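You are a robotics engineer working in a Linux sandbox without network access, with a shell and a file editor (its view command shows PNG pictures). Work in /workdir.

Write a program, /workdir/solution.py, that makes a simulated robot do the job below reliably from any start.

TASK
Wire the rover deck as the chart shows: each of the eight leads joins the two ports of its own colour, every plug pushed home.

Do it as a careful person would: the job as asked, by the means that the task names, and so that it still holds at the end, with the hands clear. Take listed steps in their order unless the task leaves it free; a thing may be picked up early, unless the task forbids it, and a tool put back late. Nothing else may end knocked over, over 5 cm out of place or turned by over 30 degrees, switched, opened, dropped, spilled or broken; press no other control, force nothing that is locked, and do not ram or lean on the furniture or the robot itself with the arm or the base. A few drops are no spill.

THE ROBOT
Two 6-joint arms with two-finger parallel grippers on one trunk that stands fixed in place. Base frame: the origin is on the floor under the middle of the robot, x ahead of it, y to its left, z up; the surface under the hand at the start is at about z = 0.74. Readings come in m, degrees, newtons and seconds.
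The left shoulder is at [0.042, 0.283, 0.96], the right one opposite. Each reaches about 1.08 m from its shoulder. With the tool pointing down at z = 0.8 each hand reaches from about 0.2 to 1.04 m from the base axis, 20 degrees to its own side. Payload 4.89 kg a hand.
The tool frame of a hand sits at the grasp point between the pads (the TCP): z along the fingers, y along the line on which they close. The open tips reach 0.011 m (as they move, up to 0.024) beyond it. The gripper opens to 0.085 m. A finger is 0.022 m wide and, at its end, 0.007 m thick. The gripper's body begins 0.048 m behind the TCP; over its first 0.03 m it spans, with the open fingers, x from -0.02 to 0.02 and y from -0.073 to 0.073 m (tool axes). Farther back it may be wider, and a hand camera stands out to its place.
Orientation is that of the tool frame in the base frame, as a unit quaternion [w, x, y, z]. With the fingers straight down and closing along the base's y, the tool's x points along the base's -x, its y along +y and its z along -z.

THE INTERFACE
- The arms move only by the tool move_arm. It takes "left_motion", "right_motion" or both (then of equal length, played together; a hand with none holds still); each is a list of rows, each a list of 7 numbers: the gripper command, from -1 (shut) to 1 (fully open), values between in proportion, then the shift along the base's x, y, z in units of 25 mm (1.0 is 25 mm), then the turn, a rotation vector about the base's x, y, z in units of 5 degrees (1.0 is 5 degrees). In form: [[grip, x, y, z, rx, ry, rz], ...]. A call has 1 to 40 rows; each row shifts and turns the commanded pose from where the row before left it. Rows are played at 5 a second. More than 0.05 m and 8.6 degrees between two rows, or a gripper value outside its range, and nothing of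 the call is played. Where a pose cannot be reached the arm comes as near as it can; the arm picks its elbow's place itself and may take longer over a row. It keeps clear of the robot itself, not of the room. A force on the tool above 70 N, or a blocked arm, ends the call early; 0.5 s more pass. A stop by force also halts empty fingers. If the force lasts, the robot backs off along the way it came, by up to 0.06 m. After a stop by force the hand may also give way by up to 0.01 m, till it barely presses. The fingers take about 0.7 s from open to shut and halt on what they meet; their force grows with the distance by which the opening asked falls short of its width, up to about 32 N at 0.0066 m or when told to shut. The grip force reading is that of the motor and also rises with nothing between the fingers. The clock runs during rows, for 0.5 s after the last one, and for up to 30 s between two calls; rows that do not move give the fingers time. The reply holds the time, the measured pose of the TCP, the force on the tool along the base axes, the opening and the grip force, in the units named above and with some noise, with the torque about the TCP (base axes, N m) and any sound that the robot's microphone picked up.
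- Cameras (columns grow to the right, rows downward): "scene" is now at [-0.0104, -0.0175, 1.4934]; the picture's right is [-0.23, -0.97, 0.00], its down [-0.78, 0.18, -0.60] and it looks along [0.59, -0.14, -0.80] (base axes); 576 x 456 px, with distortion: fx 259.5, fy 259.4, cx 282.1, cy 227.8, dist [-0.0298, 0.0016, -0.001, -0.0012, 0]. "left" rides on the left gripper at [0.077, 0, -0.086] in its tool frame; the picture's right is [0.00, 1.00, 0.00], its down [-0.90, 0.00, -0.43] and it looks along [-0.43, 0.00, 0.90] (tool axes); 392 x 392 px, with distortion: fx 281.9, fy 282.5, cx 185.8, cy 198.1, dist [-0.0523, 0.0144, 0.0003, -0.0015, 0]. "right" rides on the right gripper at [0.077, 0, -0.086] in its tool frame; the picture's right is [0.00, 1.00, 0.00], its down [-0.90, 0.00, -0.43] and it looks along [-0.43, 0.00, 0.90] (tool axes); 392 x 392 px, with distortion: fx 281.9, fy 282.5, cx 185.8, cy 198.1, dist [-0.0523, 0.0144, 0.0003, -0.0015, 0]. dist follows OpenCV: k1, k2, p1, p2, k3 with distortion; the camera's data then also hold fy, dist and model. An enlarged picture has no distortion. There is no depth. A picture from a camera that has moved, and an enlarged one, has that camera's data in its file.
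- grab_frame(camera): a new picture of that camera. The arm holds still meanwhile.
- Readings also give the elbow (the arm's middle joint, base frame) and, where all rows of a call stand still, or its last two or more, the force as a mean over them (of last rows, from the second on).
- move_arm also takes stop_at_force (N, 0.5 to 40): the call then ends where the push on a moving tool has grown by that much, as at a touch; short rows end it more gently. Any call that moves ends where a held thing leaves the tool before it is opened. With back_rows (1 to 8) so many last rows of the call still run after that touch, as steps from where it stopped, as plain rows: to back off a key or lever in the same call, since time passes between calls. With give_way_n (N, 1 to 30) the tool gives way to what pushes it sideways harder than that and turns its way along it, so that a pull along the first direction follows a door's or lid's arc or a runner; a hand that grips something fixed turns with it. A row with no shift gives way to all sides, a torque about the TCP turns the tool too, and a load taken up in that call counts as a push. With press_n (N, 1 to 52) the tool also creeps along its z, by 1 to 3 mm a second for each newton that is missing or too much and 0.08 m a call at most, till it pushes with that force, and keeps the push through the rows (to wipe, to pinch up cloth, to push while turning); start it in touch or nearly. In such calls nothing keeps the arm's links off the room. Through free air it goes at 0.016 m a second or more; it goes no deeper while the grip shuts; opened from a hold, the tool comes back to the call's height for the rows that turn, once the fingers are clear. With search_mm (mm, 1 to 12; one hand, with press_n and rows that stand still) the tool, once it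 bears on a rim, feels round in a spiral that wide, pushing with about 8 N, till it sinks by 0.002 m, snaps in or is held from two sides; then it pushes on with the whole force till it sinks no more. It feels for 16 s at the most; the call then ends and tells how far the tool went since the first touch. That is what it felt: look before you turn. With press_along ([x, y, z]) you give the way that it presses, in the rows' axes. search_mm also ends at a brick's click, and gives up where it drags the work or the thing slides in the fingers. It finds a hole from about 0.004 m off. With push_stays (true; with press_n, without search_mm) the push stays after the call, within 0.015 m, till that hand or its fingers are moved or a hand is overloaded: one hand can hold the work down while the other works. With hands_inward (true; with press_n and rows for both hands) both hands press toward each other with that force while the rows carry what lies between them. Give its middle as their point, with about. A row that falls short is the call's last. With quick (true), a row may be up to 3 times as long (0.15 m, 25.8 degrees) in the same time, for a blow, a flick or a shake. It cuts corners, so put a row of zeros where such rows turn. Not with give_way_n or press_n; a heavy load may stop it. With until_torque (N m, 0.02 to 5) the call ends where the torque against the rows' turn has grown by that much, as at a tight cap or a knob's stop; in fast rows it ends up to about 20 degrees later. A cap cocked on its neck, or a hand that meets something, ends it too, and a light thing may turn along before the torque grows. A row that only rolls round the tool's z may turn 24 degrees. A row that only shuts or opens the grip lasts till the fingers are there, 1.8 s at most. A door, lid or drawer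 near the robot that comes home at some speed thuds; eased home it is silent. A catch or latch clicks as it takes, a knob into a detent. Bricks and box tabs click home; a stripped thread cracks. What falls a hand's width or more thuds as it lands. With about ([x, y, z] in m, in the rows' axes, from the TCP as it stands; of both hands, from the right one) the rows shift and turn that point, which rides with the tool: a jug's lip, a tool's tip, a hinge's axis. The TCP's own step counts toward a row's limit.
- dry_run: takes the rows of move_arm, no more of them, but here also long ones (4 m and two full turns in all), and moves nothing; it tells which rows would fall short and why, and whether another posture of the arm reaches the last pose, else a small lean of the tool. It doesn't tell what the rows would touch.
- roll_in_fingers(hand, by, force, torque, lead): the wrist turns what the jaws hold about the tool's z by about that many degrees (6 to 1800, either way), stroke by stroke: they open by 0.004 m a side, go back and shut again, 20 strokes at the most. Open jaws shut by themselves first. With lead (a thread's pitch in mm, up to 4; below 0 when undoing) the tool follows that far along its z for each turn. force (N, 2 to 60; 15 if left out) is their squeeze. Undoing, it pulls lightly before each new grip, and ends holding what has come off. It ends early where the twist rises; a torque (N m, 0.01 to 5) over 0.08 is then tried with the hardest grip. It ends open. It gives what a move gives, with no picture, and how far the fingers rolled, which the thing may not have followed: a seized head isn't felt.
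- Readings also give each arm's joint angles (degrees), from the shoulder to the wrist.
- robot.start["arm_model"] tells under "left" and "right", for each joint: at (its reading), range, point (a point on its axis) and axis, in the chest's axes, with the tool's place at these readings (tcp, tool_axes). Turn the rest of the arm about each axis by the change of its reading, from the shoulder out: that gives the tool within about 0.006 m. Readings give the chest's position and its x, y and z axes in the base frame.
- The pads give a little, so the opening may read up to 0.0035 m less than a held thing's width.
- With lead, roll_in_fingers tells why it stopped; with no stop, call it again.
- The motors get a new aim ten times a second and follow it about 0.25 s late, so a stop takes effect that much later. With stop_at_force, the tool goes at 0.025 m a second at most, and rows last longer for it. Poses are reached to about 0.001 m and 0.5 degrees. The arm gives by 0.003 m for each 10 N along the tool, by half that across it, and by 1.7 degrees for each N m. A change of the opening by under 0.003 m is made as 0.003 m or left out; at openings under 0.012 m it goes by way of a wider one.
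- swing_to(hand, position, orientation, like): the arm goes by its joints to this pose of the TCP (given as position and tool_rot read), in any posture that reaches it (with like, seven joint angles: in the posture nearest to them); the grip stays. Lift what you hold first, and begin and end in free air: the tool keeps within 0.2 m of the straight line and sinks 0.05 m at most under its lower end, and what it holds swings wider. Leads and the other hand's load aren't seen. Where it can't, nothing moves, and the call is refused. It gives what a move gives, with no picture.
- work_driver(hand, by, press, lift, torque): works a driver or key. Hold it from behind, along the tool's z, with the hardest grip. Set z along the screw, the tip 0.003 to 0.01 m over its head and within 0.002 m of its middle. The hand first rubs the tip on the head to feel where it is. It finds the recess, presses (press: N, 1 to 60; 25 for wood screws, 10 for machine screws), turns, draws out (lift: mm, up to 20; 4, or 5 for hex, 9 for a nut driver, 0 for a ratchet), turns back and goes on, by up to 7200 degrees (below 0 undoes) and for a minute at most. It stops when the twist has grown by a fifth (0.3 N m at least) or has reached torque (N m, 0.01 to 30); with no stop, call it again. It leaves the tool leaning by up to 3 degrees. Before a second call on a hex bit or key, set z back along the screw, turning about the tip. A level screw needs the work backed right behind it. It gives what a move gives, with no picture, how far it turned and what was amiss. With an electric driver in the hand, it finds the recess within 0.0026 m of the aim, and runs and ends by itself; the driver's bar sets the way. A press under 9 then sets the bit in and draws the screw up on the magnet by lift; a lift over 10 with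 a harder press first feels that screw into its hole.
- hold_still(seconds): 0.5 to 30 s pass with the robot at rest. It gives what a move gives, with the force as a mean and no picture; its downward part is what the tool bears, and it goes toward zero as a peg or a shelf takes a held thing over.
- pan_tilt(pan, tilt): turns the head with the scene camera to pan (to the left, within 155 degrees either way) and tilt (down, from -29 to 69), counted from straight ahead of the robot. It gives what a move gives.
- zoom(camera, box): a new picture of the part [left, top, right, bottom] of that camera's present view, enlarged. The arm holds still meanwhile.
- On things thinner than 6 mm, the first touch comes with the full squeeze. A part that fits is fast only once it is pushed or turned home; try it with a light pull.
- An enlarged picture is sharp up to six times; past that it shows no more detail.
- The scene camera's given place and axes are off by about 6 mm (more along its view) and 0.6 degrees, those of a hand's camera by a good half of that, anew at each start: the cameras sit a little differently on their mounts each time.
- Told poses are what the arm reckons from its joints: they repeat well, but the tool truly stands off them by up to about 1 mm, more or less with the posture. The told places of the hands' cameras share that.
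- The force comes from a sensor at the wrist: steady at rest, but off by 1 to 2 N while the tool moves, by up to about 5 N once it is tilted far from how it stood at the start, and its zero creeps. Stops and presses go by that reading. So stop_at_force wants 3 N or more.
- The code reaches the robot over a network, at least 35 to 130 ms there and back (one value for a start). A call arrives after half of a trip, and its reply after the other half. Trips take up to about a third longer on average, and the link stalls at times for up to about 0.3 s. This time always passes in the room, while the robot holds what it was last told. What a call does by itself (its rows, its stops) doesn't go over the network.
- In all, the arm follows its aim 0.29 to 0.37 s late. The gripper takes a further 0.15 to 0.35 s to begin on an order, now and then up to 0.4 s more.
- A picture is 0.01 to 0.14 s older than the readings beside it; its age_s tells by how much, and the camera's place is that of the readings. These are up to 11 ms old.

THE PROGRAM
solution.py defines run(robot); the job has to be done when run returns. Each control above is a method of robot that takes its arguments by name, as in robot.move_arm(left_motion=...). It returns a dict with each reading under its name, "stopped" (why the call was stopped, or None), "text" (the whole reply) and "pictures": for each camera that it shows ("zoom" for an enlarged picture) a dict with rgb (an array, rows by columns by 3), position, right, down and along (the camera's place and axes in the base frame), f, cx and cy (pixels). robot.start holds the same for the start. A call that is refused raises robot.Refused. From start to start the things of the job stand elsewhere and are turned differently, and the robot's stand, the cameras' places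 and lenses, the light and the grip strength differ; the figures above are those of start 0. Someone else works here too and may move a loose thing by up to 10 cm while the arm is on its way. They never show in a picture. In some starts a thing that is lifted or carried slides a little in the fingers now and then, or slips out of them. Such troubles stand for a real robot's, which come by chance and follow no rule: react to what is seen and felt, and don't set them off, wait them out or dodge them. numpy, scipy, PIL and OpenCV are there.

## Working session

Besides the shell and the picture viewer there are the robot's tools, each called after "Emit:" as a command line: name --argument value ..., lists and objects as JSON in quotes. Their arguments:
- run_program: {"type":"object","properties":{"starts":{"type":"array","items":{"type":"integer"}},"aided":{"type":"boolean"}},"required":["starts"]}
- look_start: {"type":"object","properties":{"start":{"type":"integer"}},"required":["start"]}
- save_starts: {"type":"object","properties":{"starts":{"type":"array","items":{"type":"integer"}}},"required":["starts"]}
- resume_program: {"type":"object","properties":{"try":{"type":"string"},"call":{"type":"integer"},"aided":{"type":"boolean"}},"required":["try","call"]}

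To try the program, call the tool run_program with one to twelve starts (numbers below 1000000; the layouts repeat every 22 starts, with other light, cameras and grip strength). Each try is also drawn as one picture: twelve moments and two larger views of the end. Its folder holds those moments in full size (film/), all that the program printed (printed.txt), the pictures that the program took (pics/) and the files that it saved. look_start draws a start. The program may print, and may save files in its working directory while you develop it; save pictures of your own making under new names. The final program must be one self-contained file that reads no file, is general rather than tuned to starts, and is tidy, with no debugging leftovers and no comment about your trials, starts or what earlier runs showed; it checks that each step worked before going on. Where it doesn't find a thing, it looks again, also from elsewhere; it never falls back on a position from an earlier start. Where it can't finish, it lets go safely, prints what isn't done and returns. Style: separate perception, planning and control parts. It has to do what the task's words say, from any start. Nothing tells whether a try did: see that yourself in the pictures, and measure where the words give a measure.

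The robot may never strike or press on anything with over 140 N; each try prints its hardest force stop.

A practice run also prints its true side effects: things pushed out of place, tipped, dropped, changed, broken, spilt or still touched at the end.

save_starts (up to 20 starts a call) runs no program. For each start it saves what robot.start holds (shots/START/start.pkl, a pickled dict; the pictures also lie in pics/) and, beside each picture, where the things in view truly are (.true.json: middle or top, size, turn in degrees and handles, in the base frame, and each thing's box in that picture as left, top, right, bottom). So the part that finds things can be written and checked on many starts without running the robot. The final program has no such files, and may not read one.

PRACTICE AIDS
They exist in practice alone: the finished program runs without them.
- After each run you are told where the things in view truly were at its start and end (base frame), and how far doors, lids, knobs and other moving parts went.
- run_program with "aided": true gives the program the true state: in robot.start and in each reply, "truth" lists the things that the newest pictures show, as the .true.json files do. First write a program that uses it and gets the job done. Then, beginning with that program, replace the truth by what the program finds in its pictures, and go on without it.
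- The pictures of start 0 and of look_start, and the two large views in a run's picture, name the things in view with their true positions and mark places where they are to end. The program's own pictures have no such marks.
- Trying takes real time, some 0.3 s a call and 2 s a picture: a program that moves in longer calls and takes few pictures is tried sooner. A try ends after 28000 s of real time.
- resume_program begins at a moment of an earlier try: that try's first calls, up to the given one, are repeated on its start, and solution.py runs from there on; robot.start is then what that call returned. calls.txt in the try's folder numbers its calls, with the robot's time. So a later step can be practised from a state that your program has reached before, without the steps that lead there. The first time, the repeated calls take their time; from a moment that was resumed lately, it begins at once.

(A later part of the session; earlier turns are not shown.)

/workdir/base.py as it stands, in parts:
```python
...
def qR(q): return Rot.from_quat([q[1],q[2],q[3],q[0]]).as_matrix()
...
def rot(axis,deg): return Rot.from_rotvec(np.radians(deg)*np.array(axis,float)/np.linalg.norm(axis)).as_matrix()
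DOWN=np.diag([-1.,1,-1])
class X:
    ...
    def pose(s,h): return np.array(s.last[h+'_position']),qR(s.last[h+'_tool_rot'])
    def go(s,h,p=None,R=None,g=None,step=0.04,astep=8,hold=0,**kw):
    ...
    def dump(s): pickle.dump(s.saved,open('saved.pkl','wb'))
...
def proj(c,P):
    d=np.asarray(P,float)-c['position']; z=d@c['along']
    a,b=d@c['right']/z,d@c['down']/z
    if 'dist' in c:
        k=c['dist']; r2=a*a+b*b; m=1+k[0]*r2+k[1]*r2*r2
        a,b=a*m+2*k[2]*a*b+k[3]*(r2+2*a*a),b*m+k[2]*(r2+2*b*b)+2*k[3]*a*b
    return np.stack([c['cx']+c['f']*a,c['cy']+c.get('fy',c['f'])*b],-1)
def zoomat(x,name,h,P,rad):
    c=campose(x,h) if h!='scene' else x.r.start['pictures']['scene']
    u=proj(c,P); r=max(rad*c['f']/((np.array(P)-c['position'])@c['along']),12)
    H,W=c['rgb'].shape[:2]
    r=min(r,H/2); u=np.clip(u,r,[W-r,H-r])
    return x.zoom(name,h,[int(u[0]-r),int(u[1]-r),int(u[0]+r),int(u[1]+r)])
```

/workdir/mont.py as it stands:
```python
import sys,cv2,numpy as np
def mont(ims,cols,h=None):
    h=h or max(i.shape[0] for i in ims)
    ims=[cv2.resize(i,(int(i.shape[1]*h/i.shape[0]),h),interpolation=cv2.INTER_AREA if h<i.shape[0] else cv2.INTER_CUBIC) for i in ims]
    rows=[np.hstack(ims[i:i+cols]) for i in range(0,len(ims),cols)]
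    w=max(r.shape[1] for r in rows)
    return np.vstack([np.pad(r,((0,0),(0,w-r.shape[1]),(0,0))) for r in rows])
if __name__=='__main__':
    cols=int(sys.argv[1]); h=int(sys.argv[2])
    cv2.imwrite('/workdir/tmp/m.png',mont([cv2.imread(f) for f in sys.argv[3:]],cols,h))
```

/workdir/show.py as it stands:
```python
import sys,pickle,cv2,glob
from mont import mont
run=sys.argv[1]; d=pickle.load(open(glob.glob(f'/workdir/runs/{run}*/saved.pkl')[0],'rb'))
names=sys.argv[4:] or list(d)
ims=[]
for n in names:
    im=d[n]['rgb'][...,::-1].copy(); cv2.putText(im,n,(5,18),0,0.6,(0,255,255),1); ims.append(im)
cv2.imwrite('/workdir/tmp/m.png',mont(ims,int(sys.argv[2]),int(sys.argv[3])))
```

View /workdir/tmp/m.png

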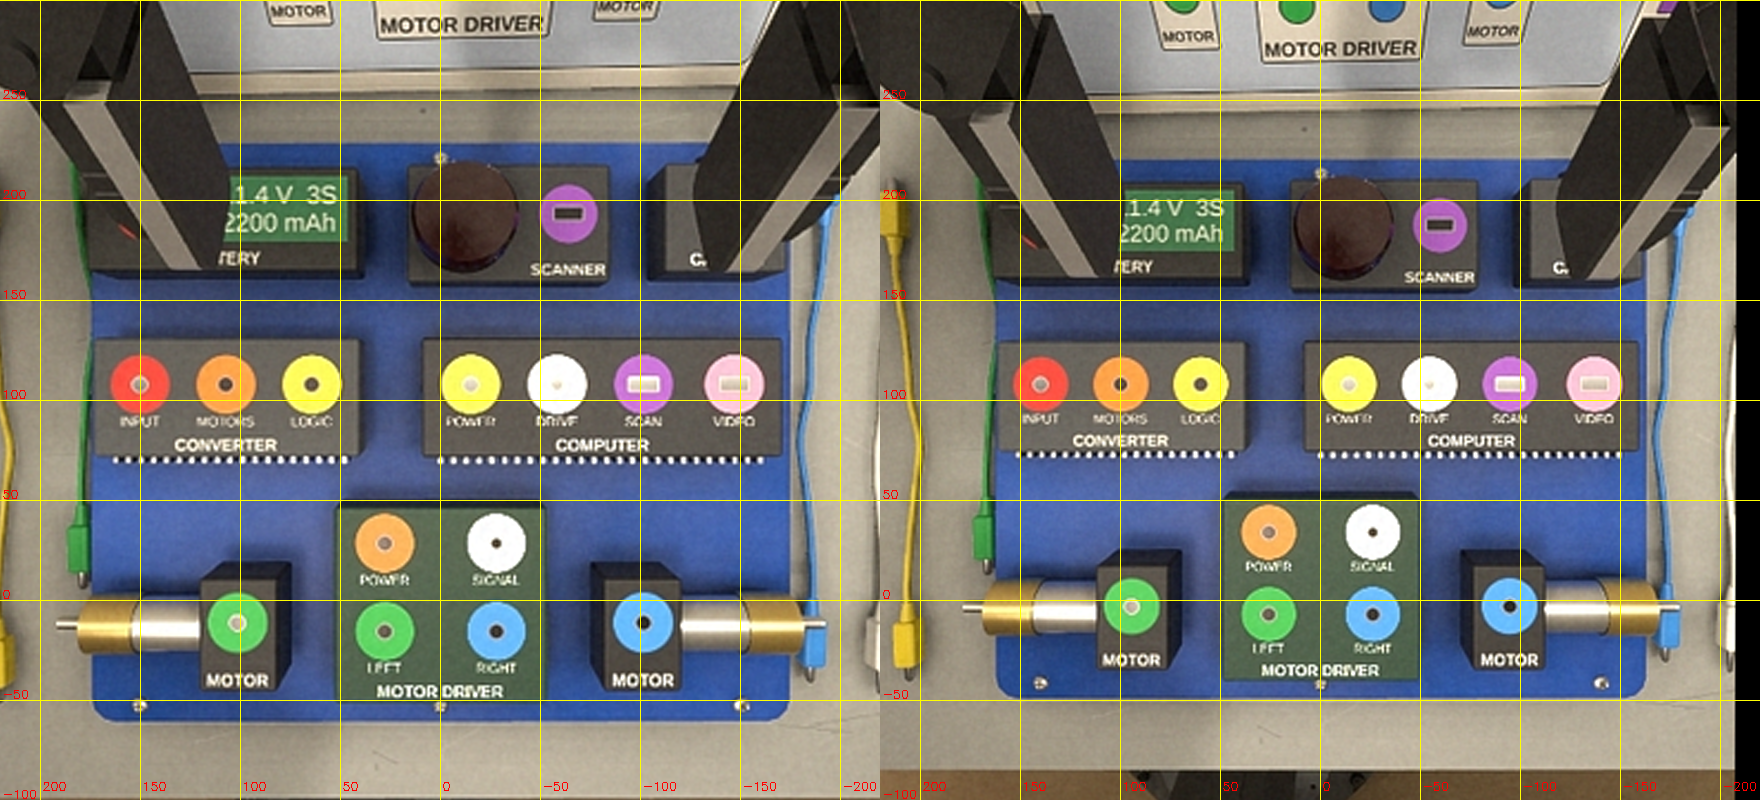

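```bash
cd /workdir && cat >> base.py <<'EOF'
LOG=open('log.txt','w')
def log(*a): print(*a,file=LOG,flush=True)
def st(x,h,tag=''):
    o=x.last; known=('text','pictures','truth','chest position','chest axes','head pan, tilt')
    log(tag,o['t'],o[h+'_position'],'F',o[h+'_wrist_force'],'w',o[h+'_gripper_width'],o[h+'_grip_force'],'q',o[h+'_joint angles'],{k:v for k,v in o.items() if k not in known and not k.startswith(('left_','right_','left j','right j')) and k!='t' and v})
def gw(w): return w/0.085*2-1
EOF
cat base.py > solution.py; cat >> solution.py <<'EOF'
import time
def run(robot):
    x=X(robot); h='left'; a=40; T0=time.time()
    x.go('right',[0.45,-0.30,0.98],rot([0,0,1],90)@rot([0,1,0],-50)@DOWN)
    R=rot([0,1,0],90-a)@DOWN
    B=np.array([0.405,0.163,0.746]); t=np.array([-1.,0,0])
    corner=B-0.003*t+[0,0,-0.0045]
    p=corner-R@[-0.011,0,0.024]
    x.go(h,p+[0,0,0.06],R,g=gw(0.035)); st(x,h,'above')
    zoomat(x,'pre',h,B,0.06)
    x.go(h,p,R,stop_at_force=6); st(x,h,'down')
    x.go(h,g=-1,hold=2); st(x,h,'shut')
    Bt=R.T@(B-x.pose(h)[0]); tt=R.T@t
    x.go(h,p+[0,0,0.08],R,step=0.015); st(x,h,'up')
    zoomat(x,'held',h,B+[0,0,0.08],0.035)
    zoomat(x,'r1','right',B+[0.06,0,0.08],0.18)
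    R2=rot([0,1,0],-90)@R
    x.go(h,[0.45,0.15,1.05],R2,step=0.015); st(x,h,'hang')
    zoomat(x,'r2','right',[0.45,0.15,0.92],0.18)
    x.last=robot.hold_still(seconds=2)
    zoomat(x,'r3','right',[0.45,0.15,0.92],0.18)
    zoomat(x,'held2',h,x.pose(h)[0]+R2@Bt,0.035)
    port=np.array([0.5791,0.0123-0.041,0.7954])
    pp=port-R2@(Bt+0.022*tt)
    x.go(h,pp+[0,0.12,0.06],R2,step=0.015)
    x.go(h,pp+[0,0,0.01],R2,step=0.015); st(x,h,'over')
    zoomat(x,'over',h,port+[0,0,0.015],0.035)
    zoomat(x,'r4','right',port+[0,0.05,0.04],0.14)
    log(time.time()-T0)
    x.go(h,pp+[0,0,-0.015],R2,stop_at_force=4,step=0.002); st(x,h,'touch'); log(x.last['text'])
    zoomat(x,'touch',h,port+[0,0,0.015],0.035)
    x.last=robot.move_arm(left_motion=[[-1,0,0,0,0,0,0]]*5,press_n=20,press_along=[0,0,-1],search_mm=4); st(x,h,'search'); log(x.last['text'])
    zoomat(x,'in',h,port+[0,0,0.015],0.035)
    x.go(h,g=gw(0.024),hold=2); st(x,h,'open')
    x.go(h,x.pose(h)[0]-R2[:,2]*0.08); st(x,h,'back')
    zoomat(x,'after',h,port+[0,0,0.03],0.1)
    x.go(h,[0.35,0.2,1.0])
    zoomat(x,'r5','right',port+[0,0.05,0.04],0.14)
    zoomat(x,'s5','scene',port+[0,0.05,0.04],0.14)
    log(time.time()-T0)
    x.dump()
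EOF
```

```text
(no output)
```

Emit:
run_program --starts '[0]' --aided true

```text
start 0: the program ran to its end; ended at 38 s after 27 calls; force stops 0; side effects: none; picture: runs/005_start0/film.png
truly, at the start (base frame, m): red lead middle [0.671, 0.208, 0.743]; red plug middle [0.55, 0.235, 0.746], turned -102.0 degrees; red plug middle [0.792, 0.185, 0.746], turned -102.0 degrees; orange lead middle [0.53, 0.16, 0.743]; orange plug middle [0.406, 0.163, 0.746], turned -90.0 degrees; orange plug middle [0.653, 0.162, 0.746], turned -90.0 degrees; yellow lead middle [0.553, 0.117, 0.743]; yellow plug middle [0.429, 0.115, 0.746], turned -88.0 degrees; yellow plug middle [0.677, 0.123, 0.746], turned -88.0 degrees; green lead middle [0.615, 0.07, 0.743]; green plug middle [0.491, 0.069, 0.746], turned -88.0 degrees; green plug middle [0.738, 0.076, 0.746], turned -88.0 degrees; blue lead middle [0.564, -0.327, 0.743]; blue plug middle [0.44, -0.325, 0.746], turned -92.0 degrees; blue plug middle [0.688, -0.334, 0.746], turned -92.0 degrees; white lead middle [0.562, -0.368, 0.743]
truly, at the end (base frame, m): red lead middle [0.671, 0.208, 0.743]; red plug middle [0.55, 0.235, 0.746], turned -102.0 degrees; red plug middle [0.792, 0.185, 0.746], turned -102.0 degrees; orange lead middle [0.621, 0.018, 0.812]; orange plug middle [0.579, -0.025, 0.808], turned -89.0 degrees; orange plug middle [0.594, 0.094, 0.751], turned -35.0 degrees; yellow lead middle [0.553, 0.117, 0.743]; yellow plug middle [0.429, 0.115, 0.746], turned -88.0 degrees; yellow plug middle [0.677, 0.123, 0.746], turned -88.0 degrees; green lead middle [0.615, 0.07, 0.743]; green plug middle [0.491, 0.069, 0.746], turned -88.0 degrees; green plug middle [0.738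, 0.076, 0.746], turned -88.0 degrees; blue lead middle [0.564, -0.327, 0.743]; blue plug middle [0.44, -0.325, 0.746], turned -92.0 degrees; blue plug middle [0.688, -0.334, 0.746], turned -92.0 degrees; white lead middle [0.562, -0.368, 0.743]
STOP stopped in row 9 (left hand): the force on the tool changed by as much as was asked; the commanded pose now lies on the row's line, as far along as the tool got
```

```bash
cd /workdir; cat runs/005*/log.txt | grep -v '^right\|^chest\|^head'; python3 show.py 005 5 350
```

```text
above 5.7 [0.4198, 0.1629, 0.8253] F [-1.3, 0.7, -3.1] w 0.0357 0.0 q [12.4, 32.7, 0.0, 98.9, 82.3, 80.5, 8.3] {}
down 8.8 [0.419, 0.163, 0.7653] F [-1.4, 0.8, -2.8] w 0.0357 0.1 q [12.4, 38.6, 0.0, 100.4, 89.4, 80.5, 7.6] {}
shut 10.6 [0.4188, 0.1631, 0.7653] F [-1.2, 0.8, -2.8] w 0.012 31.4 q [12.4, 38.4, 0.0, 100.6, 89.8, 80.5, 7.6] {}
up 12.5 [0.4195, 0.1627, 0.8448] F [-1.3, 1.1, -4.2] w 0.012 31.9 q [12.5, 31.1, 0.0, 98.2, 79.9, 80.7, 8.1] {}
hang 16.2 [0.4503, 0.1508, 1.051] F [0.1, -2.0, 0.9] w 0.012 31.7 q [26.8, -11.7, 0.0, 132.5, 157.9, 106.7, 21.1] {}
over 25.0 [0.5592, -0.0281, 0.8416] F [0.1, -1.3, 1.0] w 0.012 31.7 q [38.7, 36.4, 0.0, 110.8, 180.4, 113.6, 31.6] {}
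31.933939456939697
touch 27.3 [0.5596, -0.0282, 0.8305] F [0.6, -2.2, 3.0] w 0.012 32.4 q [38.7, 37.8, 0.0, 110.8, 181.9, 113.6, 31.6] {'stopped': "stopped in row 9 (left hand): the force on the tool changed by as much as was asked; the commanded pose now lies on the row's line, as far along as the tool got", 'stopped in row 9 (left hand)': "the force on the tool changed by as much as was asked; the commanded pose now lies on the row's line, as far along as the tool got"}
t: 27.3
left_position: [0.5596, -0.0282, 0.8305]
left_tool_rot: [0.342, 0.0, 0.94, -0.001]
left_wrist_force: [0.6, -2.2, 3.0]
left_torque: [0.24, 0.11, 0.18]
left_gripper_width: 0.012
left_grip_force: 32.4
left_joint angles: [38.7, 37.8, 0.0, 110.8, 181.9, 113.6, 31.6]
left_elbow: [0.2591, 0.251, 1.2961]
left joints allow a turn about the tool's z of: [200.0, -140.0]
stopped in row 9 (left hand): the force on the tool changed by as much as was asked; the commanded pose now lies on the row's line, as far along as the tool got
search 31.8 [0.5588, -0.0259, 0.8204] F [-0.4, -1.4, 3.3] w 0.012 32.3 q [39.4, 39.8, 0.0, 110.9, 184.7, 116.1, 31.8] {'stopped': 'stopped in row 5 (left hand): it sank and bears again, or is held from two sides; the commanded pose is now the measured one', 'the left tool went since the first touch': [-0.0004, 0.0023, -0.0098], 'heard': 'snap', 'stopped in row 5 (left hand)': 'it sank and bears again, or is held from two sides; the commanded pose is now the measured one'}
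t: 31.8
left_position: [0.5588, -0.0259, 0.8204]
left_tool_rot: [0.357, -0.004, 0.934, 0.009]
left_wrist_force: [-0.4, -1.4, 3.3]
left_mean force: [-1.16, -0.85, 10.18]
left_torque: [0.11, 0.05, 0.12]
left_gripper_width: 0.012
left_grip_force: 32.3
left_joint angles: [39.4, 39.8, 0.0, 110.9, 184.7, 116.1, 31.8]
left_elbow: [0.266, 0.242, 1.287]
left joints allow a turn about the tool's z of: [200.0, -140.0]
the left tool went since the first touch: [-0.0004, 0.0023, -0.0098]
heard: snap
stopped in row 5 (left hand): it sank and bears again, or is held from two sides; the commanded pose is now the measured one
open 33.8 [0.5587, -0.0258, 0.8203] F [0.0, -1.4, 1.2] w 0.024 0.0 q [39.4, 39.8, 0.0, 110.9, 184.8, 116.1, 31.8] {}
back 35.0 [0.5081, -0.0255, 0.8808] F [-0.2, -1.6, 0.8] w 0.024 0.1 q [43.0, 29.6, 0.0, 115.9, 178.1, 118.0, 35.2] {}
46.78486108779907
```

View /workdir/tmp/m.png

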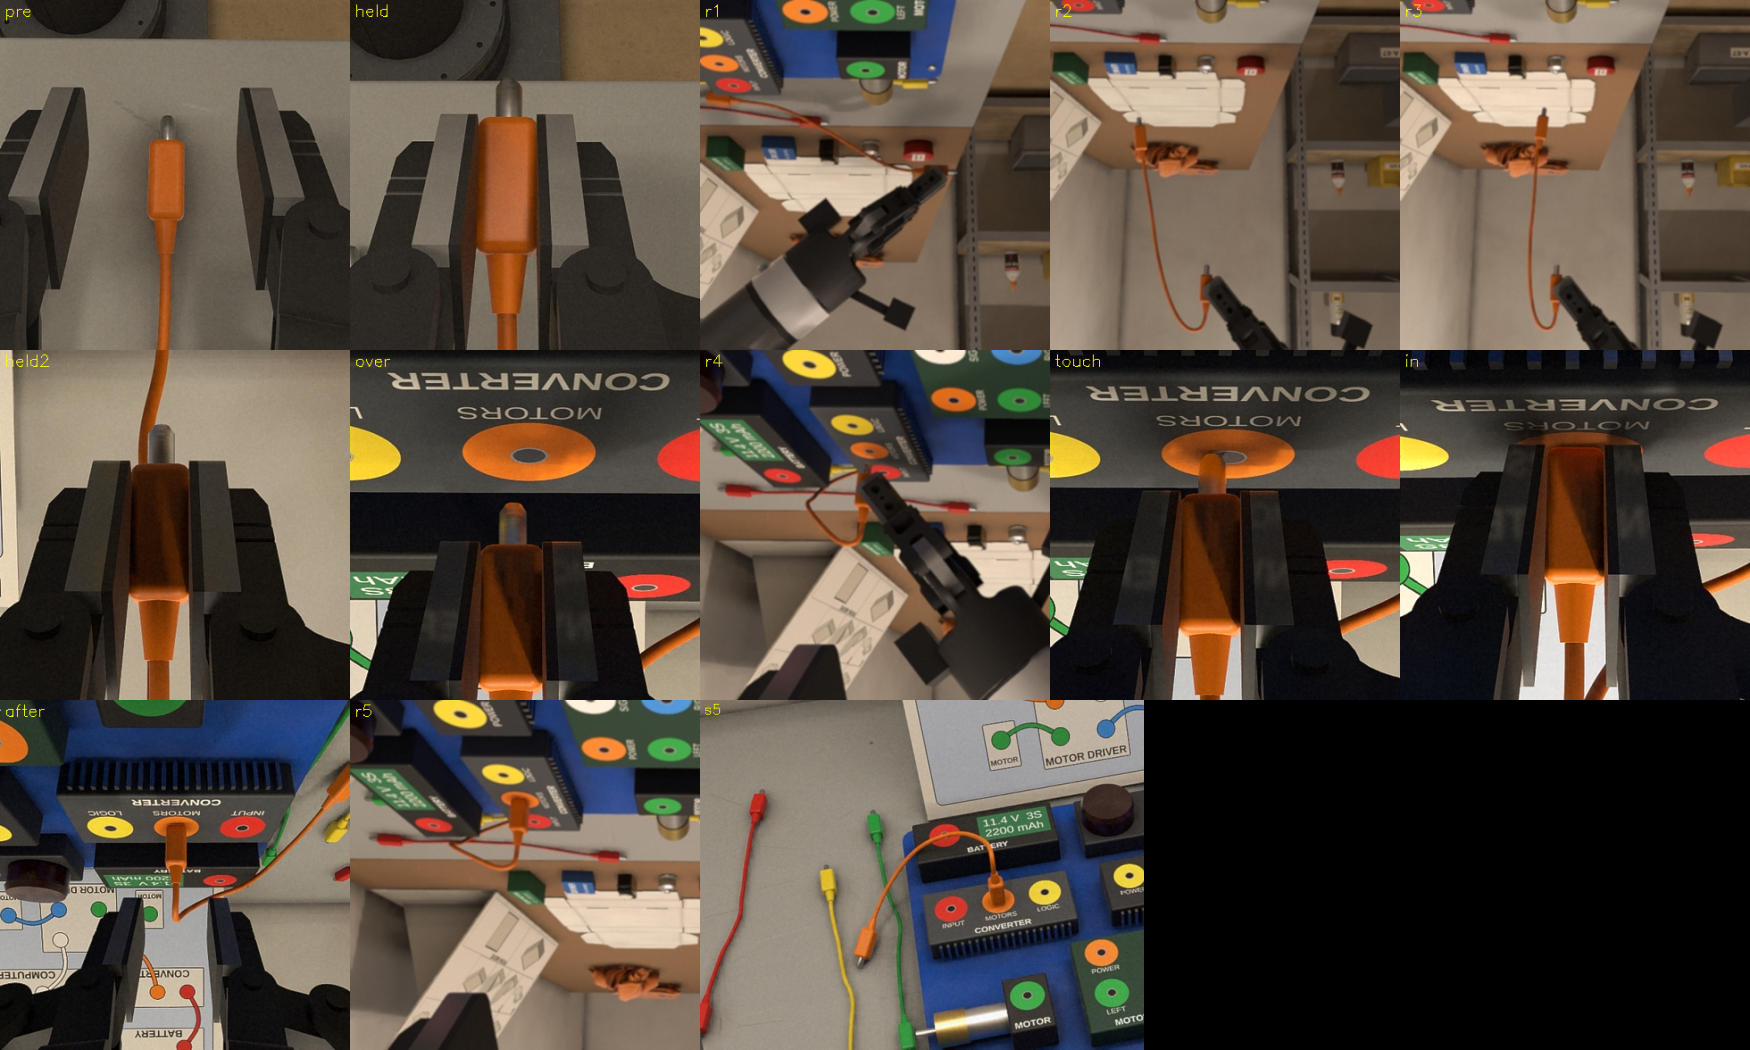

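```bash
cd /workdir && cat > col.py <<'EOF'
import pickle,json,numpy as np,cv2
from base import proj
out={}
for s in range(20):
    d=pickle.load(open(f'shots/{s}/start.pkl','rb'))
    line=''
    for c in ['scene','left','right']:
        p=d['pictures'][c]; th=json.load(open(f'shots/{s}/pics/000_{c}.true.json'))['things']
        im=p['rgb'].astype(np.float32); H,W=im.shape[:2]
        pl=[t for t in th if 'plug' in t['name'] and 'box' in t]
        g=[]
        for t in pl:
            for dy in(-0.016,0.016):
                u=proj(p,np.array(t['centre'])+[0,dy,-0.006]).round().astype(int)
                if 0<=u[0]<W and 0<=u[1]<H: g.append(im[u[1],u[0]])
        if len(g)<3: continue
        g=np.median(g,0); line+=f' {c} {g.astype(int)}'
        for t in pl:
            u=proj(p,np.array(t['centre'])+[0,0,0.004]).round().astype(int)
            if c!='scene' and 0<=u[0]<W and 0<=u[1]<H:
                v=im[u[1],u[0]]/g*g.mean()/255
                out.setdefault(t['name'],[]).append(np.r_[cv2.cvtColor(v[None,None].astype(np.float32),cv2.COLOR_RGB2HSV)[0,0],v.max()*255/g.mean()])
    print(s,line, d['pictures']['left']['f'],d['pictures']['right']['f'],d['pictures']['scene']['f'],d['pictures']['left']['rgb'].shape)
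for k,v in out.items():
    v=np.array(v); v[:,0]=(v[:,0]+40)%360-40; print(k,len(v),np.percentile(v,[3,15,50,85,97],axis=0).T.round(2).tolist())
from base import qR
for s in (0,1,7,13):
    d=pickle.load(open(f'shots/{s}/start.pkl','rb'))
    for h in ('left','right'):
        p=d['pictures'][h];R=qR(d[h+'_tool_rot']); print((R.T@(p['position']-d[h+'_position'])).round(4),(R.T@p['along']).round(3),d['arm_model'][h]['point'][0])
EOF
python3 col.py
```

```text
0  scene [118 101  89] left [127 123 101] right [127 115 104] 281.9 281.9 259.5 (392, 392, 3)
1  scene [124 120 112] left [108 102  95] right [97 96 93] 281.9 281.9 265.7 (392, 392, 3)
2  scene [149 131 125] left [128 119 109] right [114 109 107] 281.9 281.9 307.1 (392, 392, 3)
3  scene [182 156 140] left [165 146 129] right [166 158 146] 281.9 281.9 258.3 (392, 392, 3)
4  scene [127 121 109] left [135 132 127] right [140 136 144] 281.9 281.9 307.5 (392, 392, 3)
5  scene [109  97  91] left [123 108  98] 281.9 281.9 286.5 (392, 392, 3)
6  scene [128 120 103] left [125 120 104] right [130 128 118] 281.9 281.9 270.6 (392, 392, 3)
7  scene [151 137 121] left [150 139 131] right [148 142 137] 281.9 281.9 289.9 (392, 392, 3)
8  scene [132 122 115] left [227 204 201] 281.9 281.9 300.1 (392, 392, 3)
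9  scene [103 108  87] left [120 114 107] right [102 105 107] 281.9 281.9 262.5 (392, 392, 3)
10  scene [104  92  89] left [115 110 102] 281.9 281.9 282.9 (392, 392, 3)
11  scene [132 124 115] left [143 130 118] 281.9 281.9 254.0 (392, 392, 3)
12  scene [137 127 122] left [151 150 145] 281.9 281.9 250.5 (392, 392, 3)
13  scene [137 124 112] left [123 112 104] right [119 118 115] 281.9 281.9 262.9 (392, 392, 3)
14  scene [97 97 91] left [106 104 102] right [122 122 123] 281.9 281.9 251.4 (392, 392, 3)
15  scene [126 115 102] left [116 111 103] right [109 106  97] 281.9 281.9 289.8 (392, 392, 3)
16  scene [132 117  99] left [125 109  93] right [112 116 112] 281.9 281.9 267.0 (392, 392, 3)
17  scene [101  95  90] left [109 104  98] 281.9 281.9 284.8 (392, 392, 3)
18  scene [137 128 113] left [123 113 102] 281.9 281.9 254.9 (392, 392, 3)
19  scene [114 105  89] left [104 109 107] right [121 127 124] 281.9 281.9 286.1 (392, 392, 3)
red plug 31 [[-0.66, 1.18, 2.06, 3.1, 3.39], [0.55, 0.61, 0.73, 0.78, 0.81], [0.53, 0.58, 0.65, 0.79, 0.89], [1.12, 1.25, 1.42, 1.59, 1.62]]
orange plug 29 [[22.77, 23.43, 25.46, 27.14, 34.09], [0.51, 0.68, 0.76, 0.83, 0.85], [0.66, 0.67, 0.74, 0.88, 0.93], [1.42, 1.51, 1.65, 1.74, 1.87]]
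yellow plug 29 [[49.69, 50.79, 51.91, 54.64, 72.37], [0.45, 0.58, 0.66, 0.72, 0.76], [0.63, 0.68, 0.78, 0.89, 0.99], [1.31, 1.55, 1.7, 1.83, 1.96]]
green plug 29 [[120.14, 132.11, 132.89, 134.01, 134.87], [0.4, 0.49, 0.57, 0.64, 0.68], [0.41, 0.47, 0.55, 0.62, 0.82], [0.89, 1.08, 1.23, 1.3, 1.38]]
blue plug 26 [[210.98, 212.47, 213.5, 215.29, 215.87], [0.55, 0.58, 0.63, 0.71, 0.71], [0.65, 0.67, 0.79, 0.86, 1.02], [1.45, 1.56, 1.67, 1.77, 1.84]]
[ 0.0767 -0.0003 -0.0865] [-0.43   0.     0.902] [0.06, 0.42, 0.0]
[ 0.0765  0.0002 -0.0852] [-0.43   0.     0.903] [0.06, -0.42, 0.0]
[ 0.0767 -0.0002 -0.0866] [-0.431 -0.002  0.902] [0.06, 0.42, 0.0]
[ 0.0762 -0.0003 -0.0852] [-0.43  -0.003  0.903] [0.06, -0.42, 0.0]
[ 0.0771  0.     -0.0866] [-0.43   0.001  0.903] [0.06, 0.42, 0.0]
[ 0.0775 -0.     -0.0854] [-0.431  0.001  0.902] [0.06, -0.42, 0.0]
[ 0.077  -0.     -0.0864] [-0.431  0.     0.903] [0.06, 0.42, 0.0]
[ 0.0768 -0.0003 -0.0854] [-0.43  -0.001  0.903] [0.06, -0.42, 0.0]
```

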